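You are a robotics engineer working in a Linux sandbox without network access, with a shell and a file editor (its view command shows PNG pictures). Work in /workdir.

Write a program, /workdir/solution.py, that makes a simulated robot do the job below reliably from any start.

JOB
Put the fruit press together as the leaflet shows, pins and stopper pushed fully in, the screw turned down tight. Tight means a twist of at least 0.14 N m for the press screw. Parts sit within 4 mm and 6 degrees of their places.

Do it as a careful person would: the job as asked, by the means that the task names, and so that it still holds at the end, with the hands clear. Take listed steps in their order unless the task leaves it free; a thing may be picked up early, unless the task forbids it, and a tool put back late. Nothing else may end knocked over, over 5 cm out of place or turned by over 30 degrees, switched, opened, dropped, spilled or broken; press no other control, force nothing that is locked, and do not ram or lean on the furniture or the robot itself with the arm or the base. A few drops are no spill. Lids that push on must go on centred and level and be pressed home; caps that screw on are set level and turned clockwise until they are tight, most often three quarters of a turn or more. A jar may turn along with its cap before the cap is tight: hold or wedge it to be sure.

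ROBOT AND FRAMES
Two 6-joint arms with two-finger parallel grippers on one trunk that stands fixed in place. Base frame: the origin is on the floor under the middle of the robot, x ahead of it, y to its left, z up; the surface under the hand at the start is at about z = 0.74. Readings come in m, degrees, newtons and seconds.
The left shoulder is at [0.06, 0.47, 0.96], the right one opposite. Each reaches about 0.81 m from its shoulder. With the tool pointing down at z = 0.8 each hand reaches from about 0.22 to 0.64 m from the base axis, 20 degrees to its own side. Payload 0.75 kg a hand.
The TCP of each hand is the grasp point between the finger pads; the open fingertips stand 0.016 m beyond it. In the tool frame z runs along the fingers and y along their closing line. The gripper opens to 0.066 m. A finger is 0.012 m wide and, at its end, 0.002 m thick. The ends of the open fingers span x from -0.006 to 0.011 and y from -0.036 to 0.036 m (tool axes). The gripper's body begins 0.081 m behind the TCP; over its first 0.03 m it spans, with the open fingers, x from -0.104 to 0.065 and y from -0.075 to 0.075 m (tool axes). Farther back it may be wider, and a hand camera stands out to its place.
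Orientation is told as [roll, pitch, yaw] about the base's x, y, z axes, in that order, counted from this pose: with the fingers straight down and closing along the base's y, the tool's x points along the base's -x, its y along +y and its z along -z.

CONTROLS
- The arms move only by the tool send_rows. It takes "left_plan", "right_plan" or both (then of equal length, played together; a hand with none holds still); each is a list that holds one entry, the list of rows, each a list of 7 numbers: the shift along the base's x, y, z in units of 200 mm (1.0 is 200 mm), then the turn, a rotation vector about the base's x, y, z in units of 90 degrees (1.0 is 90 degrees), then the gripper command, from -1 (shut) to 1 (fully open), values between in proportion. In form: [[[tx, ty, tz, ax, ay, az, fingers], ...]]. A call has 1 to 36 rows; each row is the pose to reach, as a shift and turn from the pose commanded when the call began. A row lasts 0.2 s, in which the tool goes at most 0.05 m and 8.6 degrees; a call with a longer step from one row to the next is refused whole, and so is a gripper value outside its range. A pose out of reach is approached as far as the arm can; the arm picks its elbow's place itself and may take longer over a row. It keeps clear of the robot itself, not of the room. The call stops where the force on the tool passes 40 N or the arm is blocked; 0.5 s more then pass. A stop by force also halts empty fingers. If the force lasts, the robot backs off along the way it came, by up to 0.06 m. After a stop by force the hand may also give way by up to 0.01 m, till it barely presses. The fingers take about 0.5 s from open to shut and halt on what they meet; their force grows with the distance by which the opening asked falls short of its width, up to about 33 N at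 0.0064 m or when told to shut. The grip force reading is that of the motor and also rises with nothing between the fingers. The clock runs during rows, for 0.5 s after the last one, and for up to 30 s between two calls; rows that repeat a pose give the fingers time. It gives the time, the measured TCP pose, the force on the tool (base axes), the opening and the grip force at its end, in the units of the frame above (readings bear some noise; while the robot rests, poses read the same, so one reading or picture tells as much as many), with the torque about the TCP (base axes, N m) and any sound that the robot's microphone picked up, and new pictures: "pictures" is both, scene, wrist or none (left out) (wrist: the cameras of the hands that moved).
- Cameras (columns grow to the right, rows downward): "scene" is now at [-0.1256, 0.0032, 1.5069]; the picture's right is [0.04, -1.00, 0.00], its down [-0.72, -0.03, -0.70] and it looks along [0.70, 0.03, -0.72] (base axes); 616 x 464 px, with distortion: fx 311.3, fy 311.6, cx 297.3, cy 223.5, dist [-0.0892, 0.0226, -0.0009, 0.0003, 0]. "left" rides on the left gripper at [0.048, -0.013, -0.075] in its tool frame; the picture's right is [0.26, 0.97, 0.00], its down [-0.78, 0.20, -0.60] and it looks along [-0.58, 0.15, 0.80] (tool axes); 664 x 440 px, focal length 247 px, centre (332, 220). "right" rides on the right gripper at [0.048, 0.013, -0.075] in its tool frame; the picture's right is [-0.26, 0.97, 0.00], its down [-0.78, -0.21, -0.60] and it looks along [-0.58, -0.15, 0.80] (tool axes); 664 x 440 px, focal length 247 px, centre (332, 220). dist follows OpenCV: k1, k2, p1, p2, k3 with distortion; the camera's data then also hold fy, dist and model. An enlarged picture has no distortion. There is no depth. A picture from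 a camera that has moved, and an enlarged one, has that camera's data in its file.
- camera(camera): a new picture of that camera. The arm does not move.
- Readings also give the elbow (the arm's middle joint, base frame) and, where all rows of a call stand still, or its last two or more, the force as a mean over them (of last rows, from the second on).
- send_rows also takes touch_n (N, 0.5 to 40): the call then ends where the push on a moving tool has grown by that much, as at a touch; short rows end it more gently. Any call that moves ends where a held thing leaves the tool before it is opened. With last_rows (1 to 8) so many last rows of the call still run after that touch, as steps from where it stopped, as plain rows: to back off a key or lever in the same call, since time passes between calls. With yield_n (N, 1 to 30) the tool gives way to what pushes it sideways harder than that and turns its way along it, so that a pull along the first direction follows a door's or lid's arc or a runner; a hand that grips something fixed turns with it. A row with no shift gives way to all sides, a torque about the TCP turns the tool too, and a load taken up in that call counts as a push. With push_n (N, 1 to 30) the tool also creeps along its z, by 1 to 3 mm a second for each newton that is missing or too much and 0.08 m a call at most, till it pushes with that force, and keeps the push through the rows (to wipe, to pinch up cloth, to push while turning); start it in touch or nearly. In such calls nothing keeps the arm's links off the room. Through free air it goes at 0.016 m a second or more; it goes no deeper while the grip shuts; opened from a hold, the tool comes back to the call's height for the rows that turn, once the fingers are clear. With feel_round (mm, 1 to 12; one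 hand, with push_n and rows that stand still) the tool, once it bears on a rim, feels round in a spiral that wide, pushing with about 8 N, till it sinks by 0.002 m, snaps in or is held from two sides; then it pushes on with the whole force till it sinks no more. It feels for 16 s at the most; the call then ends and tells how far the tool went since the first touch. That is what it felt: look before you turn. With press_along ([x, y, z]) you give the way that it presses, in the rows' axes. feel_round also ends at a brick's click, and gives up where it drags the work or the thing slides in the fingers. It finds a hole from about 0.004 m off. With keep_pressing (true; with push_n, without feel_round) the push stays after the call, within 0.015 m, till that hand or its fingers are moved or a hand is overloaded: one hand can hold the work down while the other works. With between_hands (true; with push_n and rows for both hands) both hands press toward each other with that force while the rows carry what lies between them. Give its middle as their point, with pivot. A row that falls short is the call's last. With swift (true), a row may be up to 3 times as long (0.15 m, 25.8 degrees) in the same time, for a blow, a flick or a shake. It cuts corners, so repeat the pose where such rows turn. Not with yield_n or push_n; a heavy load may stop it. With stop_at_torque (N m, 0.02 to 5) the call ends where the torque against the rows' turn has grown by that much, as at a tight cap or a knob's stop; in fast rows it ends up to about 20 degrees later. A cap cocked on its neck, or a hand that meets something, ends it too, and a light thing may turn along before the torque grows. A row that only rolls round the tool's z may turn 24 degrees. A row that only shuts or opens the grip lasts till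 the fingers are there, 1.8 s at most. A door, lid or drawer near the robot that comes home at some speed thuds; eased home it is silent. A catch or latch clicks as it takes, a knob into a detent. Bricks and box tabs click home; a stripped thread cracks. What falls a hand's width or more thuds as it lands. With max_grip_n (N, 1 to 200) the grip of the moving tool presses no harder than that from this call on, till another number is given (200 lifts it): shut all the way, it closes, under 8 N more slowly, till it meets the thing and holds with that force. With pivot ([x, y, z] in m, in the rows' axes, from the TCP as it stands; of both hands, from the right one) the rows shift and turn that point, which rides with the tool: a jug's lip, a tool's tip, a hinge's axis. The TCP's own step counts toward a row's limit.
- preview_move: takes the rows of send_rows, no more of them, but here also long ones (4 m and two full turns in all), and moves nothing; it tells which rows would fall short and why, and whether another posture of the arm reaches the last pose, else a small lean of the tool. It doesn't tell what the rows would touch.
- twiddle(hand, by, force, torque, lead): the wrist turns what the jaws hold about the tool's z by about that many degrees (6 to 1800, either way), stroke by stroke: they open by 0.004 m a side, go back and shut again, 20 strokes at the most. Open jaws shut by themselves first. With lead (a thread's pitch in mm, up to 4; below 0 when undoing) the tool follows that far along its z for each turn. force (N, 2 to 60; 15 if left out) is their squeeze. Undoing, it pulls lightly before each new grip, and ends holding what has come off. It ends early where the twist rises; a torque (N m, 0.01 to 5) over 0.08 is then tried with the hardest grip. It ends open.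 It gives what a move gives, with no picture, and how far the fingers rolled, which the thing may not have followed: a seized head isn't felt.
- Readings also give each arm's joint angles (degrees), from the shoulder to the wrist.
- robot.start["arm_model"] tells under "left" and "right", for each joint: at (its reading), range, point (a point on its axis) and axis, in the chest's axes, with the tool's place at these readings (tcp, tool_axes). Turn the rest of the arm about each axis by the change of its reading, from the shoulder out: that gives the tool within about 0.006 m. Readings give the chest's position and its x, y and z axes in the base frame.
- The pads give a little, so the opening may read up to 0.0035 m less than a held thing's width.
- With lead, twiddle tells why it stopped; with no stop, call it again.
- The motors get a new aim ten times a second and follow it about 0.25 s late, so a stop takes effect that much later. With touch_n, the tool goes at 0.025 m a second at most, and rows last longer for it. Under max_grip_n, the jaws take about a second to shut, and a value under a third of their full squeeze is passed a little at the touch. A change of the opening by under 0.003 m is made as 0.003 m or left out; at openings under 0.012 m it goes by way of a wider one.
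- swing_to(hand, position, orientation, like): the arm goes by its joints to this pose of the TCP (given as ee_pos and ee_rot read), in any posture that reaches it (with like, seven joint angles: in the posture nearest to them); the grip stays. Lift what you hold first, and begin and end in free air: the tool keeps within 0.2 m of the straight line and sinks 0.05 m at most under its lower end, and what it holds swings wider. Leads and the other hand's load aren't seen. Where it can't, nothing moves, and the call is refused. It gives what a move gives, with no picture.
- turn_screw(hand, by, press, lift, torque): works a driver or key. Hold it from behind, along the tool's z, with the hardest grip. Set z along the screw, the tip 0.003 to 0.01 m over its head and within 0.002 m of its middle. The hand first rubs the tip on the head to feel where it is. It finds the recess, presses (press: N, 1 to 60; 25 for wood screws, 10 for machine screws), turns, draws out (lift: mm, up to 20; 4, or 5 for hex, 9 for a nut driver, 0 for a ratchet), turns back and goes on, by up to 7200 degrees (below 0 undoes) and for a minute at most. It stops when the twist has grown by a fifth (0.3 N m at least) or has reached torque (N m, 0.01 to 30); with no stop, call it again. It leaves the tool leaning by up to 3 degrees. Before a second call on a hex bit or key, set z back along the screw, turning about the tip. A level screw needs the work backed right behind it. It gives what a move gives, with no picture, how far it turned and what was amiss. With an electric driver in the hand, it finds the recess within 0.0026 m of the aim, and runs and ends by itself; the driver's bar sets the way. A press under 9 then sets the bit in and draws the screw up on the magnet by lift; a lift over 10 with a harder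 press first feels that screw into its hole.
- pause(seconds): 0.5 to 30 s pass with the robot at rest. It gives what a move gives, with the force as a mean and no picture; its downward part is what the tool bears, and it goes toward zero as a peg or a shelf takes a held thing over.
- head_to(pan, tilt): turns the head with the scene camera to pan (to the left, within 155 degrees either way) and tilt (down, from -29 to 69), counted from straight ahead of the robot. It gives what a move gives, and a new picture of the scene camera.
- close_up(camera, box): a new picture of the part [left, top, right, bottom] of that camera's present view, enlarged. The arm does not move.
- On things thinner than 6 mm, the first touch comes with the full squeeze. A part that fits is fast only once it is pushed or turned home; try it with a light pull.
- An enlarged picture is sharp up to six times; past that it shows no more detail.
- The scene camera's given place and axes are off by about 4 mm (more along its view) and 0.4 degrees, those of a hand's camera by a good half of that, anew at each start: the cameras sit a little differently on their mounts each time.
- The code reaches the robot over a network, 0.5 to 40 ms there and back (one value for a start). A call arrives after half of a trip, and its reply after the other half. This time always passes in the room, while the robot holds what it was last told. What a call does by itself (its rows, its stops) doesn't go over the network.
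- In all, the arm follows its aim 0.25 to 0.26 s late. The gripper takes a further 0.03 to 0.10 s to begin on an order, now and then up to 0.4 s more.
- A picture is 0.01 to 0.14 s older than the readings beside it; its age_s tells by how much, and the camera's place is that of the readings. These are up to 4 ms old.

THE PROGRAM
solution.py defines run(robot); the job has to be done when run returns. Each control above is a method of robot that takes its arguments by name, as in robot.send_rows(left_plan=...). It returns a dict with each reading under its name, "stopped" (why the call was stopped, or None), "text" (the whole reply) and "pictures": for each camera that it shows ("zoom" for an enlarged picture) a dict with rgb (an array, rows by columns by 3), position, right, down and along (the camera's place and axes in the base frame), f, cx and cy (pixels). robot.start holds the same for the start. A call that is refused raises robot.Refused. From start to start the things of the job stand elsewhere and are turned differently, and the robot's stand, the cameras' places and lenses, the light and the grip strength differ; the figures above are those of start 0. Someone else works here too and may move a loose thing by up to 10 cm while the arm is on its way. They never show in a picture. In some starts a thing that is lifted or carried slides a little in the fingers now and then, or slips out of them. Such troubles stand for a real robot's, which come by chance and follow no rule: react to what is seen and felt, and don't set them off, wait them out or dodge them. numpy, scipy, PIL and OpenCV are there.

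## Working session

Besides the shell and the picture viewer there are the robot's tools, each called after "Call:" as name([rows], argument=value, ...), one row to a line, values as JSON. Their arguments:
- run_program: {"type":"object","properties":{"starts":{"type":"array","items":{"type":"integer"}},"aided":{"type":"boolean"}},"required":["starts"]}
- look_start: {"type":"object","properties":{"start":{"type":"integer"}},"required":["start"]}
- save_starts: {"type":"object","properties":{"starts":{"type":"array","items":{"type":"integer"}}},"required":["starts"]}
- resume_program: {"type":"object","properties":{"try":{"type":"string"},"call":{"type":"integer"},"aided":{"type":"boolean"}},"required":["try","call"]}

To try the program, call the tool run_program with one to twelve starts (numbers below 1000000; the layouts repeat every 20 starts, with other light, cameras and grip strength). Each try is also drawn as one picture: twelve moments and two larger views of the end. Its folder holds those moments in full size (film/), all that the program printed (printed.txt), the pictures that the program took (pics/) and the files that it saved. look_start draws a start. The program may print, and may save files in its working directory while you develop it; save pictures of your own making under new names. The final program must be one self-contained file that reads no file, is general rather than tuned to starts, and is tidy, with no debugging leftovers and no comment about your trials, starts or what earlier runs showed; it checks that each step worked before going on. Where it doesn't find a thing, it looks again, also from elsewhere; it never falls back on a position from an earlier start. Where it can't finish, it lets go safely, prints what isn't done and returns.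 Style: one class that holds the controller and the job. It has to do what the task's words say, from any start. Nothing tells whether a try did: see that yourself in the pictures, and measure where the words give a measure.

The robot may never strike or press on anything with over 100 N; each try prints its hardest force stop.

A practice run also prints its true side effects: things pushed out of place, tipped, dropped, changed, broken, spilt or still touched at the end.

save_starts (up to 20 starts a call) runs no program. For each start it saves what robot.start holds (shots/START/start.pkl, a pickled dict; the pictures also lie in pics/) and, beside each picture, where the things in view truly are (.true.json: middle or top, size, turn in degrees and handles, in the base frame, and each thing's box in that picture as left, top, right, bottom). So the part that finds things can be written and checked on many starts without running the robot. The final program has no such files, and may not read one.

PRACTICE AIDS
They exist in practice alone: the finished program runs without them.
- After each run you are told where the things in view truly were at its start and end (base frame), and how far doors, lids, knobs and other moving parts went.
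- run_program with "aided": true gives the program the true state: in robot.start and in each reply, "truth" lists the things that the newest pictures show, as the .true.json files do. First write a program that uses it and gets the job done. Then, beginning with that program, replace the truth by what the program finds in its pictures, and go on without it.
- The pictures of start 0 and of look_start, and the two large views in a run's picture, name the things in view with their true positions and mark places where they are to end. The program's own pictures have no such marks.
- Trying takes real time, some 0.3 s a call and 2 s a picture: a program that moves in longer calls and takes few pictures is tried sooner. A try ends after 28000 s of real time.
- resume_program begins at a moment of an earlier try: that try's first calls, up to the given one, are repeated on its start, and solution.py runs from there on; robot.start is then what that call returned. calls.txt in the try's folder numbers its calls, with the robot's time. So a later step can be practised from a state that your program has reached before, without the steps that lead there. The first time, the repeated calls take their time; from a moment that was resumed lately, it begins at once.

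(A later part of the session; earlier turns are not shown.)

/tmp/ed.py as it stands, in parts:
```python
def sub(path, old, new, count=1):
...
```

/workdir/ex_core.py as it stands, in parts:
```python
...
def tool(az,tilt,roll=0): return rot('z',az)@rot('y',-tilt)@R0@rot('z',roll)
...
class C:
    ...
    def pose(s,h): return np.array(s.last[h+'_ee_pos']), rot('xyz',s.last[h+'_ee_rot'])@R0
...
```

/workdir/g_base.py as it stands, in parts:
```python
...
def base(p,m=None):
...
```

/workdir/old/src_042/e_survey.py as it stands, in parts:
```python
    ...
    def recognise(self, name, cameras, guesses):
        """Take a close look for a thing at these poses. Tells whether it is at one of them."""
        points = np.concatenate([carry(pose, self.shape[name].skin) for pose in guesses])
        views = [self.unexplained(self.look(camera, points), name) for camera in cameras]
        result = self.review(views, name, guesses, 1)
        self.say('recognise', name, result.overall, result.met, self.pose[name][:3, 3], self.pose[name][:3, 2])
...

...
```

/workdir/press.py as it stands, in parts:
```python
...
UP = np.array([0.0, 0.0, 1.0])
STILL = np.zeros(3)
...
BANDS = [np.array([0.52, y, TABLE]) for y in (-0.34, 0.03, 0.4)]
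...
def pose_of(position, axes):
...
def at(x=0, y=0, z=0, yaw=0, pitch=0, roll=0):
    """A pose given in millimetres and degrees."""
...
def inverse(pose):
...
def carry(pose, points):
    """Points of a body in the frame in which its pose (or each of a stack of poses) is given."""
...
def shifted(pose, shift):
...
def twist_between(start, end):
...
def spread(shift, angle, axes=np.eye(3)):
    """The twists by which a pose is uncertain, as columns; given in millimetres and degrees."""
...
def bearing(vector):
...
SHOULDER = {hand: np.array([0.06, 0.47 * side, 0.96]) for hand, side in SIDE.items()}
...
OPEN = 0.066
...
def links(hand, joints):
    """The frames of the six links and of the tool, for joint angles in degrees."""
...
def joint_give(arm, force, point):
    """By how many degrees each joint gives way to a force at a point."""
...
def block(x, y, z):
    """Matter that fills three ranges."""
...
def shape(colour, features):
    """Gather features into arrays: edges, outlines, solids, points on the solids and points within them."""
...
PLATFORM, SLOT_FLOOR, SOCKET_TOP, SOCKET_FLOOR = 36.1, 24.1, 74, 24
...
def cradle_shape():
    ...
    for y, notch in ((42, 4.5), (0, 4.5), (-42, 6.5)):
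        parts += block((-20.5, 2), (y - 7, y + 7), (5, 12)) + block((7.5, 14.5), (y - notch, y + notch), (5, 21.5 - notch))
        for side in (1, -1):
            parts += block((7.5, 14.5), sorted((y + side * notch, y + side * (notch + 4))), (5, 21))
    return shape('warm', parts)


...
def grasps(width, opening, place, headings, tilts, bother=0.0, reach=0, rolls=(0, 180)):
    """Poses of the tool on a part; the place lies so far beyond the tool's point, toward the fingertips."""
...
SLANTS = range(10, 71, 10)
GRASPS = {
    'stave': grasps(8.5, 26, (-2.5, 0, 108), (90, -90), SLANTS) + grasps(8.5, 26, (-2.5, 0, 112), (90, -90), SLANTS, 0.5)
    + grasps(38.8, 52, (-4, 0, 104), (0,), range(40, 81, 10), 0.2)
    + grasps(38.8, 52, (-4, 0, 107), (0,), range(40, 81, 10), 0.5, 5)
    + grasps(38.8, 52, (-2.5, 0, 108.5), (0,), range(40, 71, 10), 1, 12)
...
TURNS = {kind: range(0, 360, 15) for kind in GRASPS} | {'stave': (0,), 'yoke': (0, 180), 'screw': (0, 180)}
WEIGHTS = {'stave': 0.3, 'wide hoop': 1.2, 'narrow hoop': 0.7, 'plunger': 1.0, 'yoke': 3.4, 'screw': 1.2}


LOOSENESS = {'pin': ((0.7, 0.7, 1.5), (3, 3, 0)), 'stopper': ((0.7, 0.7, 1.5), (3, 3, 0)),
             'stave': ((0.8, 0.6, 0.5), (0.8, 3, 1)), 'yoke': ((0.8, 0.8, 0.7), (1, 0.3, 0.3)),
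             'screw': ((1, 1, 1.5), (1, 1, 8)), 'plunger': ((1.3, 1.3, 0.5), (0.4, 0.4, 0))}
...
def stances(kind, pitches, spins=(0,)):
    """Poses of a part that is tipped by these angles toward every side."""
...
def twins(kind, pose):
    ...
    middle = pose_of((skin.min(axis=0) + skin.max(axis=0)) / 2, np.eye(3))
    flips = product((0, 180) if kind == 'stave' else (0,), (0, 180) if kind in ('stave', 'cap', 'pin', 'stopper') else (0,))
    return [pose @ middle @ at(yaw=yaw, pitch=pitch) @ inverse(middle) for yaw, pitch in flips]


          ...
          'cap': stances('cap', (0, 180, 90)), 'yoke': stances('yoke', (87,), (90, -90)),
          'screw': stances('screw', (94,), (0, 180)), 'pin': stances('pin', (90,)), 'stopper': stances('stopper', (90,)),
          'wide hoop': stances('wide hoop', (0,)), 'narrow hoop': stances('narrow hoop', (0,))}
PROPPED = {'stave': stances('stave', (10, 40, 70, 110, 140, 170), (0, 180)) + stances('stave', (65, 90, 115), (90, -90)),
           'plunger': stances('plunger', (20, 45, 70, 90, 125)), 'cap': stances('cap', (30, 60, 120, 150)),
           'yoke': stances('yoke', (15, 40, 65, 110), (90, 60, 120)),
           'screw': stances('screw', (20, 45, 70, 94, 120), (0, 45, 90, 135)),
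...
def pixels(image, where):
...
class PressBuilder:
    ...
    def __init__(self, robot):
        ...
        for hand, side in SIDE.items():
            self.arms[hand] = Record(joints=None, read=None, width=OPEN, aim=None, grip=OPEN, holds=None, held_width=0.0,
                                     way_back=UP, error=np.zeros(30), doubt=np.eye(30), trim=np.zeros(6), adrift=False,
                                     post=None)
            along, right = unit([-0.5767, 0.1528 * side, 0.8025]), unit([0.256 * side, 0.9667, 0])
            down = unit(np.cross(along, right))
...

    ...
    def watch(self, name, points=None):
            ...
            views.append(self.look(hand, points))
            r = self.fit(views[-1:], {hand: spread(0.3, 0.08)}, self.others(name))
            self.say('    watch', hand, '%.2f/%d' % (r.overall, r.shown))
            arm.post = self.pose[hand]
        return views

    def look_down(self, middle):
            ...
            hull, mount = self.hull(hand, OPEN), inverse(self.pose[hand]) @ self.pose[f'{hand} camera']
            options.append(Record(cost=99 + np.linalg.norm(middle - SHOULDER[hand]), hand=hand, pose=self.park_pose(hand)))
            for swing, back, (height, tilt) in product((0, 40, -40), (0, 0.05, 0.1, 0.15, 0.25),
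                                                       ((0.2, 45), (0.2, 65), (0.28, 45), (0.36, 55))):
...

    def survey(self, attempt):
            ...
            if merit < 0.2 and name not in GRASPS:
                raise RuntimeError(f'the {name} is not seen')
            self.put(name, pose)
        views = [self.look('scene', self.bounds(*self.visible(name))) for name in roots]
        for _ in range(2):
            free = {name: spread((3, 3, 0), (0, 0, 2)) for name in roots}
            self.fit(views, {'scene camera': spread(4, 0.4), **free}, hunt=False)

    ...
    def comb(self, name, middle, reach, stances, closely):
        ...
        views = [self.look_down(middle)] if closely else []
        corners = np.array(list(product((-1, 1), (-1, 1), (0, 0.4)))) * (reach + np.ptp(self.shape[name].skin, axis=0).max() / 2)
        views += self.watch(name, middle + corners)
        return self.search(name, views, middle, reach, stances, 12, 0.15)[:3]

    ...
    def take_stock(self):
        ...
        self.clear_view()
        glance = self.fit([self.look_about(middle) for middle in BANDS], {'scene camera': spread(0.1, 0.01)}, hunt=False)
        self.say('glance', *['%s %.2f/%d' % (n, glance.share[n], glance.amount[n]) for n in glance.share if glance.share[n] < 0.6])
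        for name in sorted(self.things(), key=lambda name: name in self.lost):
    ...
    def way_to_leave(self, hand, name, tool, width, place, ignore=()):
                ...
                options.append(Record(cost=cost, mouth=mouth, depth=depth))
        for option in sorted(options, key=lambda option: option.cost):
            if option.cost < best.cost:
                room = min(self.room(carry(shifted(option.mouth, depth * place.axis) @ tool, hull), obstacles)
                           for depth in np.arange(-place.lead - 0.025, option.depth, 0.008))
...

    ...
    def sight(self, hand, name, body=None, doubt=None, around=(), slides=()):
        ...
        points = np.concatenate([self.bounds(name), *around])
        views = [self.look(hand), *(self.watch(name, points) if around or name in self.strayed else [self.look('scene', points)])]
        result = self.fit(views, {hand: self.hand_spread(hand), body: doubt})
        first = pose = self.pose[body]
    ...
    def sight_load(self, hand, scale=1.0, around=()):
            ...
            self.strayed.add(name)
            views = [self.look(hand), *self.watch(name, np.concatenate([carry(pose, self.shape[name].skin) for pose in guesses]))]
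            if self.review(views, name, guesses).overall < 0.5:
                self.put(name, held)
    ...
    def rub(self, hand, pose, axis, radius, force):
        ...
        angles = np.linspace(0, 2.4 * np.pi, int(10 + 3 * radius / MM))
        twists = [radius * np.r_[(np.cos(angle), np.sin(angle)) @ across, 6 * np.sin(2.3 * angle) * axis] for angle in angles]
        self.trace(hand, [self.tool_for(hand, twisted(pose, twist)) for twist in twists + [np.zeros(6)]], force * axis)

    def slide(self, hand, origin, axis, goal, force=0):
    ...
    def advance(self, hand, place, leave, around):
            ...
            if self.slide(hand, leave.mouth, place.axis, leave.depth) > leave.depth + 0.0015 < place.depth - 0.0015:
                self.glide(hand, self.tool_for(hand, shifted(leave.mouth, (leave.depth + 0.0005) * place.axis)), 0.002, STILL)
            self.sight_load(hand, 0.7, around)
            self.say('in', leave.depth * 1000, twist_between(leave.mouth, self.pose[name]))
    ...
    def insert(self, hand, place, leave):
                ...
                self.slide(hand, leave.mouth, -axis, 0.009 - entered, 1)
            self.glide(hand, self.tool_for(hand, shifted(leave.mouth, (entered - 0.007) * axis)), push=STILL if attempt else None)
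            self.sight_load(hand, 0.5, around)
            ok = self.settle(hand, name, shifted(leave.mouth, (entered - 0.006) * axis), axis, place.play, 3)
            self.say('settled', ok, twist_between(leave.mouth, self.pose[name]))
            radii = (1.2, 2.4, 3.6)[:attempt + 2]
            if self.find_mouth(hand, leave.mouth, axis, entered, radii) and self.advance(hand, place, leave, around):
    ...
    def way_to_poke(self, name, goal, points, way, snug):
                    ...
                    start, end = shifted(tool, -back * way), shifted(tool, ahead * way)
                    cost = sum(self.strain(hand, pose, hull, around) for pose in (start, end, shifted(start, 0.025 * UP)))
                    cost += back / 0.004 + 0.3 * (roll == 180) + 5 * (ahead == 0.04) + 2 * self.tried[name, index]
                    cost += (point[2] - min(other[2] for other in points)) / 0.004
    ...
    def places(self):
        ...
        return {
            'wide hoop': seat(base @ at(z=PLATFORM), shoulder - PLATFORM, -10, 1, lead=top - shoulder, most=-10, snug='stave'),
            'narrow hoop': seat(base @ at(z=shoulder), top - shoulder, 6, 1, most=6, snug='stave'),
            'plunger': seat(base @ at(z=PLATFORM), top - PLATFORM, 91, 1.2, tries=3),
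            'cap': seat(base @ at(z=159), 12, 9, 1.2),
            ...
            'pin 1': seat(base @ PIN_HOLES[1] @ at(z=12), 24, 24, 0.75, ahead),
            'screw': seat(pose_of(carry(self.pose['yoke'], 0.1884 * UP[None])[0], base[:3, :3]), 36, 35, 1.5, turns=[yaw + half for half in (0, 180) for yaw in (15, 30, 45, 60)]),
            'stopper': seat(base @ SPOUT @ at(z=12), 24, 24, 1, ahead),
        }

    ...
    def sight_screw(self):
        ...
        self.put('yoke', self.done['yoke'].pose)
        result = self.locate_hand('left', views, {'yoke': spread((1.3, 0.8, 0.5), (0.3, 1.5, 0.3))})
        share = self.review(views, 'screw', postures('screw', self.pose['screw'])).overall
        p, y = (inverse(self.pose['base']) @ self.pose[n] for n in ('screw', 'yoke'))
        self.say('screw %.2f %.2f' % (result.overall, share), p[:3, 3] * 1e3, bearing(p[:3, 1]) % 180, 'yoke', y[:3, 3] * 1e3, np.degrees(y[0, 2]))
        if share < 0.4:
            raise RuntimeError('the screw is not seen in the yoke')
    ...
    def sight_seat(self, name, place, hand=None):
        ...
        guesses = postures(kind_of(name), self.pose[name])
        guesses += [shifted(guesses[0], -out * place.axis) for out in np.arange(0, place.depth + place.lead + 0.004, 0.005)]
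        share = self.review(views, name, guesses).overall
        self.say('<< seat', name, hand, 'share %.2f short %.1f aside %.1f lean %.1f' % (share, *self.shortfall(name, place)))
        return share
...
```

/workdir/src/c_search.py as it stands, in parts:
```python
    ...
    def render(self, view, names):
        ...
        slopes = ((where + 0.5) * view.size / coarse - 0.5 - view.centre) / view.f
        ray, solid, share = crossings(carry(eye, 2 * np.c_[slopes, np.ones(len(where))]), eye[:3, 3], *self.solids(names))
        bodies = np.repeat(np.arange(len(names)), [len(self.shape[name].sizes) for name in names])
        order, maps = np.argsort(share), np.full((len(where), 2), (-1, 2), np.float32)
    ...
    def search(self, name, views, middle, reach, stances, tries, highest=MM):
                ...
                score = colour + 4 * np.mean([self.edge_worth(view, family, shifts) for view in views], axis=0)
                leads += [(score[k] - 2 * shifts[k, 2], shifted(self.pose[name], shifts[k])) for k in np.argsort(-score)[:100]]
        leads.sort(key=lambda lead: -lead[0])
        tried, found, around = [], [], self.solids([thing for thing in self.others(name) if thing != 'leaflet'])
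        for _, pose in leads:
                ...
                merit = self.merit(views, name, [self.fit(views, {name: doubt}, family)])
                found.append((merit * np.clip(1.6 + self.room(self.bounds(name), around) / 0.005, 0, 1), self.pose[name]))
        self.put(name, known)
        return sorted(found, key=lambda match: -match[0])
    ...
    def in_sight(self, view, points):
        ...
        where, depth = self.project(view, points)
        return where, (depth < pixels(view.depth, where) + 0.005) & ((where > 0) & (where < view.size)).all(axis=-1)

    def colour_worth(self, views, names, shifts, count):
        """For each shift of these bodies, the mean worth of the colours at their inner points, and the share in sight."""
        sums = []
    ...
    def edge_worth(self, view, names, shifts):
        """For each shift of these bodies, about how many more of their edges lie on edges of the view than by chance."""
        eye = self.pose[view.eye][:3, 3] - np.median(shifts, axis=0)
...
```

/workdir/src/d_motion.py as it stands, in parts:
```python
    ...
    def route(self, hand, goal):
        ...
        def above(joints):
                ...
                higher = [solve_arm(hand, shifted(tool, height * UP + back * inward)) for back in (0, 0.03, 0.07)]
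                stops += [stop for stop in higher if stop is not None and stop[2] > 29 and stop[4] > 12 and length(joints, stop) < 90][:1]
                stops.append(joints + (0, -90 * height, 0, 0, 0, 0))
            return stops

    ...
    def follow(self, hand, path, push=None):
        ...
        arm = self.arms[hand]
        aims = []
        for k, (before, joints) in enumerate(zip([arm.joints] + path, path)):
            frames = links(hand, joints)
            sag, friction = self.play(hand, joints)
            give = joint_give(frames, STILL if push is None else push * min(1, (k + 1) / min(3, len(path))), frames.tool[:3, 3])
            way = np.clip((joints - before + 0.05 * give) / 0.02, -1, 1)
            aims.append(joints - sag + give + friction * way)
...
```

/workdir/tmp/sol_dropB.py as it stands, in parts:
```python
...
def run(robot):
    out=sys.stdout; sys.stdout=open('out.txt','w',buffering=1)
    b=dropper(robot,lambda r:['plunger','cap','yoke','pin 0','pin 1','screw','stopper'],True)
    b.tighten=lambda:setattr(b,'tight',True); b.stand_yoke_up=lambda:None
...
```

```bash
cd /workdir && cat > tmp/e1.py <<'EOF'
from ed import *
# a
sub('a', """        parts += block((-20.5, 2), (y - 7, y + 7), (5, 12)) + block((7.5, 14.5), (y - notch, y + notch), (5, 21.5 - notch))
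""", """        parts += block((-20.5, 2), (y - 7, y + 7), (5, 12))
        parts += block((7.5, 14.5), (y - notch, y + notch), (5, 21.5 - notch))
""")
sub('a', """    'stave': grasps(8.5, 26, (-2.5, 0, 108), (90, -90), SLANTS) + grasps(8.5, 26, (-2.5, 0, 112), (90, -90), SLANTS, 0.5)
""", """    'stave': grasps(8.5, 26, (-2.5, 0, 108), (90, -90), SLANTS)
    + grasps(8.5, 26, (-2.5, 0, 112), (90, -90), SLANTS, 0.5)
""")
sub('a', """    flips = product((0, 180) if kind == 'stave' else (0,), (0, 180) if kind in ('stave', 'cap', 'pin', 'stopper') else (0,))
    return [pose @ middle @ at(yaw=yaw, pitch=pitch) @ inverse(middle) for yaw, pitch in flips]
""", """    yaws = (0, 180) if kind == 'stave' else (0,)
    pitches = (0, 180) if kind in ('stave', 'cap', 'pin', 'stopper') else (0,)
    return [pose @ middle @ at(yaw=yaw, pitch=pitch) @ inverse(middle) for yaw, pitch in product(yaws, pitches)]
""")
sub('a', """          'screw': stances('screw', (94,), (0, 180)), 'pin': stances('pin', (90,)), 'stopper': stances('stopper', (90,)),
""", """          'screw': stances('screw', (94,), (0, 180)),
          'pin': stances('pin', (90,)), 'stopper': stances('stopper', (90,)),
""")
sub('a', """PROPPED = {'stave': stances('stave', (10, 40, 70, 110, 140, 170), (0, 180)) + stances('stave', (65, 90, 115), (90, -90)),
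""", """PROPPED = {'stave': stances('stave', (10, 40, 70, 110, 140, 170), (0, 180))
           + stances('stave', (65, 90, 115), (90, -90)),
""")
sub('a', """WEIGHTS = {'stave': 0.3, 'wide hoop': 1.2, 'narrow hoop': 0.7, 'plunger': 1.0, 'yoke': 3.4, 'screw': 1.2}


LOOSENESS""", """WEIGHTS = {'stave': 0.3, 'wide hoop': 1.2, 'narrow hoop': 0.7, 'plunger': 1.0, 'yoke': 3.4, 'screw': 1.2}
LOOSENESS""")
# b
sub('b', """            self.arms[hand] = Record(joints=None, read=None, width=OPEN, aim=None, grip=OPEN, holds=None, held_width=0.0,
                                     way_back=UP, error=np.zeros(30), doubt=np.eye(30), trim=np.zeros(6), adrift=False,
                                     post=None)
""", """            self.arms[hand] = Record(joints=None, read=None, aim=None, adrift=False, post=None,
                                     width=OPEN, grip=OPEN, holds=None, held_width=0.0, way_back=UP,
                                     error=np.zeros(30), doubt=np.eye(30), trim=np.zeros(6))
""")
# c
sub('c', """        ray, solid, share = crossings(carry(eye, 2 * np.c_[slopes, np.ones(len(where))]), eye[:3, 3], *self.solids(names))
""", """        far = carry(eye, 2 * np.c_[slopes, np.ones(len(where))])
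        ray, solid, share = crossings(far, eye[:3, 3], *self.solids(names))
""")
sub('c', """                leads += [(score[k] - 2 * shifts[k, 2], shifted(self.pose[name], shifts[k])) for k in np.argsort(-score)[:100]]
""", """                leads += [(score[k] - 2 * shifts[k, 2], shifted(self.pose[name], shifts[k]))
                          for k in np.argsort(-score)[:100]]
""")
sub('c', """                found.append((merit * np.clip(1.6 + self.room(self.bounds(name), around) / 0.005, 0, 1), self.pose[name]))
""", """                merit *= np.clip(1.6 + self.room(self.bounds(name), around) / 0.005, 0, 1)
                found.append((merit, self.pose[name]))
""")
sub('c', """        return where, (depth < pixels(view.depth, where) + 0.005) & ((where > 0) & (where < view.size)).all(axis=-1)
""", """        framed = ((where > 0) & (where < view.size)).all(axis=-1)
        return where, framed & (depth < pixels(view.depth, where) + 0.005)
""")
sub('c', '''"""For each shift of these bodies, the mean worth of the colours at their inner points, and the share in sight."""''',
 '''"""For each shift of these bodies, the mean worth of the colours within them, and the share in sight."""''')
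sub('c', '''"""For each shift of these bodies, about how many more of their edges lie on edges of the view than by chance."""''',
 '''"""For each shift of these bodies, the share of their edges that lie on edges of the view, less chance."""''')
# d
sub('d', """                stops += [stop for stop in higher if stop is not None and stop[2] > 29 and stop[4] > 12 and length(joints, stop) < 90][:1]
""", """                stops += [stop for stop in higher
                          if stop is not None and stop[2] > 29 and stop[4] > 12 and length(joints, stop) < 90][:1]
""")
sub('d', """        aims = []
        for k, (before, joints) in enumerate(zip([arm.joints] + path, path)):
            frames = links(hand, joints)
            sag, friction = self.play(hand, joints)
            give = joint_give(frames, STILL if push is None else push * min(1, (k + 1) / min(3, len(path))), frames.tool[:3, 3])
""", """        aims, force = [], STILL if push is None else push
        for k, (before, joints) in enumerate(zip([arm.joints] + path, path)):
            frames = links(hand, joints)
            sag, friction = self.play(hand, joints)
            give = joint_give(frames, force * min(1, (k + 1) / min(3, len(path))), frames.tool[:3, 3])
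""")
# e
sub('e', """            r = self.fit(views[-1:], {hand: spread(0.3, 0.08)}, self.others(name))
            self.say('    watch', hand, '%.2f/%d' % (r.overall, r.shown))
""", """            self.fit(views[-1:], {hand: spread(0.3, 0.08)}, self.others(name))
""")
sub('e', """            options.append(Record(cost=99 + np.linalg.norm(middle - SHOULDER[hand]), hand=hand, pose=self.park_pose(hand)))
""", """            distance = np.linalg.norm(middle - SHOULDER[hand])
            options.append(Record(cost=99 + distance, hand=hand, pose=self.park_pose(hand)))
""")
sub('e', """        corners = np.array(list(product((-1, 1), (-1, 1), (0, 0.4)))) * (reach + np.ptp(self.shape[name].skin, axis=0).max() / 2)
        views += self.watch(name, middle + corners)
""", """        half = reach + np.ptp(self.shape[name].skin, axis=0).max() / 2
        views += self.watch(name, middle + half * np.array(list(product((-1, 1), (-1, 1), (0, 0.4)))))
""")
sub('e', """        glance = self.fit([self.look_about(middle) for middle in BANDS], {'scene camera': spread(0.1, 0.01)}, hunt=False)
""", """        overview = [self.look_about(middle) for middle in BANDS]
        glance = self.fit(overview, {'scene camera': spread(0.1, 0.01)}, hunt=False)
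""")
sub('e', """                raise RuntimeError(f'the {name} is not seen')
            self.put(name, pose)
""", """                raise RuntimeError(f'the {name} is not seen')
            if merit < 0.2:
                self.lost.add(name)
                self.strayed.add(name)
            self.put(name, pose)
""")
# f
sub('f', """        views = [self.look(hand), *(self.watch(name, points) if around or name in self.strayed else [self.look('scene', points)])]
""", """        views = [self.look(hand)]
        views += self.watch(name, points) if around or name in self.strayed else [self.look('scene', points)]
""")
sub('f', """            views = [self.look(hand), *self.watch(name, np.concatenate([carry(pose, self.shape[name].skin) for pose in guesses]))]
""", """            points = np.concatenate([carry(pose, self.shape[name].skin) for pose in guesses])
            views = [self.look(hand), *self.watch(name, points)]
""")
sub('f', """        twists = [radius * np.r_[(np.cos(angle), np.sin(angle)) @ across, 6 * np.sin(2.3 * angle) * axis] for angle in angles]
""", """        twists = [radius * np.r_[(np.cos(angle), np.sin(angle)) @ across, 6 * np.sin(2.3 * angle) * axis]
                  for angle in angles]
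""")
sub('f', """                self.glide(hand, self.tool_for(hand, shifted(leave.mouth, (leave.depth + 0.0005) * place.axis)), 0.002, STILL)
""", """                goal = shifted(leave.mouth, (leave.depth + 0.0005) * place.axis)
                self.glide(hand, self.tool_for(hand, goal), 0.002, STILL)
""")
sub('f', """            self.glide(hand, self.tool_for(hand, shifted(leave.mouth, (entered - 0.007) * axis)), push=STILL if attempt else None)
            self.sight_load(hand, 0.5, around)
            ok = self.settle(hand, name, shifted(leave.mouth, (entered - 0.006) * axis), axis, place.play, 3)
            self.say('settled', ok, twist_between(leave.mouth, self.pose[name]))
""", """            before = shifted(leave.mouth, (entered - 0.007) * axis)
            self.glide(hand, self.tool_for(hand, before), push=STILL if attempt else None)
            self.sight_load(hand, 0.5, around)
            self.settle(hand, name, shifted(before, 0.001 * axis), axis, place.play, 3)
            self.say('settled', twist_between(leave.mouth, self.pose[name]))
""")
sub('f', """                    cost = sum(self.strain(hand, pose, hull, around) for pose in (start, end, shifted(start, 0.025 * UP)))
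""", """                    poses = start, end, shifted(start, 0.025 * UP)
                    cost = sum(self.strain(hand, pose, hull, around) for pose in poses)
""")
sub('f', """        for option in sorted(options, key=lambda option: option.cost):
            if self.way_to_poke(name, *option.push, '').cost < 40:
""", """        reach = np.linalg.norm(wrists[:, None] - posts, axis=2).min()
        now = max(reach, 0.5) - min(distances(self.bounds(name), *around).min(), 0.03) / 2
        for option in sorted(options, key=lambda option: option.cost):
            if option.cost < now and self.way_to_poke(name, *option.push, '').cost < 40:
""")
# g
sub('g', """            'wide hoop': seat(base @ at(z=PLATFORM), shoulder - PLATFORM, -10, 1, lead=top - shoulder, most=-10, snug='stave'),
""", """            'wide hoop': seat(base @ at(z=PLATFORM), shoulder - PLATFORM, -10, 1,
                              lead=top - shoulder, most=-10, snug='stave'),
""")
sub('g', """            'screw': seat(pose_of(carry(self.pose['yoke'], 0.1884 * UP[None])[0], base[:3, :3]), 36, 35, 1.5, turns=[yaw + half for half in (0, 180) for yaw in (15, 30, 45, 60)]),
""", """            'screw': seat(pose_of(carry(self.pose['yoke'], 0.1884 * UP[None])[0], base[:3, :3]), 36, 35, 1.5,
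                          turns=[yaw + half for half in (0, 180) for yaw in (15, 30, 45, 60)]),
""")
sub('g', """        result = self.locate_hand('left', views, {'yoke': spread((1.3, 0.8, 0.5), (0.3, 1.5, 0.3))})
""", """        self.locate_hand('left', views, {'yoke': spread((1.3, 0.8, 0.5), (0.3, 1.5, 0.3))})
""")
sub('g', """        p, y = (inverse(self.pose['base']) @ self.pose[n] for n in ('screw', 'yoke'))
        self.say('screw %.2f %.2f' % (result.overall, share), p[:3, 3] * 1e3, bearing(p[:3, 1]) % 180, 'yoke', y[:3, 3] * 1e3, np.degrees(y[0, 2]))
""", """        self.say('screw %.2f' % share, (inverse(self.pose['base']) @ self.pose['screw'])[:3, 3] * 1e3, bearing(self.pose['screw'][:3, 1]) % 180)
""")
sub('g', """        guesses += [shifted(guesses[0], -out * place.axis) for out in np.arange(0, place.depth + place.lead + 0.004, 0.005)]
""", """        guesses += [shifted(guesses[0], -out * place.axis)
                    for out in np.arange(0, place.depth + place.lead + 0.004, 0.005)]
""")
EOF
sh r.sh tmp/e1.py && sh build.sh && sed -i "s/'cap','yoke','pin 0'/'cap','pin 0'/" tmp/sol_dropB.py && python mk.py && awk 'length>120 {print FNR": "$0}' solution.py; cat r.sh build.sh
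cat > tmp/unused.py <<'EOF'
import ast,sys,builtins
src=open('/workdir/solution.py').read(); t=ast.parse(src)
import re
for f in ast.walk(t):
    if isinstance(f,ast.FunctionDef):
        st={n.id for n in ast.walk(f) if isinstance(n,ast.Name) and isinstance(n.ctx,ast.Store)}|{a.arg for a in f.args.args}
        ld={n.id for n in ast.walk(f) if isinstance(n,ast.Name) and isinstance(n.ctx,ast.Load)}
        u=st-ld-{'_','self'}
        if u: print('unused in',f.name,u)
        if len(re.findall(r'\b'+f.name+r'\b',src))<2: print('never used',f.name)
g=set(dir(builtins))
for n in t.body:
    for m in ast.walk(n) if not isinstance(n,(ast.FunctionDef,ast.ClassDef)) else []:
        if isinstance(m,ast.Name) and isinstance(m.ctx,ast.Store):
            g.add(m.id)
            if len(re.findall(r'\b'+m.id+r'\b',src))<2: print('unused global',m.id)
        if isinstance(m,ast.alias):
            nm=m.asname or m.name; g.add(nm)
            if len(re.findall(r'\b'+nm+r'\b',src))<2: print('unused import',nm)
    if isinstance(n,(ast.FunctionDef,ast.ClassDef)): g.add(n.name)
def check(f):
    loc={n.id for n in ast.walk(f) if isinstance(n,ast.Name) and isinstance(n.ctx,ast.Store)}|{n.arg for n in ast.walk(f) if isinstance(n,ast.arg)}|{n.name for n in ast.walk(f) if isinstance(n,(ast.FunctionDef,ast.ExceptHandler))}
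    for n in ast.walk(f):
        if isinstance(n,ast.Name) and isinstance(n.ctx,ast.Load) and n.id not in loc|g: print('undefined',f.name,n.id)
for n in t.body:
    if isinstance(n,ast.FunctionDef): check(n)
    if isinstance(n,ast.ClassDef):
        meths={m.name for m in n.body if isinstance(m,ast.FunctionDef)}
        attrs={a.attr for a in ast.walk(n) if isinstance(a,ast.Attribute) and isinstance(a.ctx,ast.Store)}
        for m in n.body:
            if isinstance(m,ast.FunctionDef): check(m)
        for a in ast.walk(n):
            if isinstance(a,ast.Attribute) and isinstance(a.value,ast.Name) and a.value.id=='self' and a.attr not in meths|attrs: print('no attr',a.attr)
EOF
python tmp/unused.py
```

```text
2281 lines; longest 120
# run a scratch script from tmp/ with /workdir importable
python -c "import sys; sys.path.insert(0,'/workdir'); sys.argv=sys.argv[1:]; exec(compile(open(sys.argv[0]).read(),sys.argv[0],'exec'))" "$@"
cat src/*.py > press.py
never used run
never used __init__
```

```bash
cd /workdir && mkdir -p old/src_051 && cp src/*.py solution.py old/src_051/
```

```text
(no output)
```

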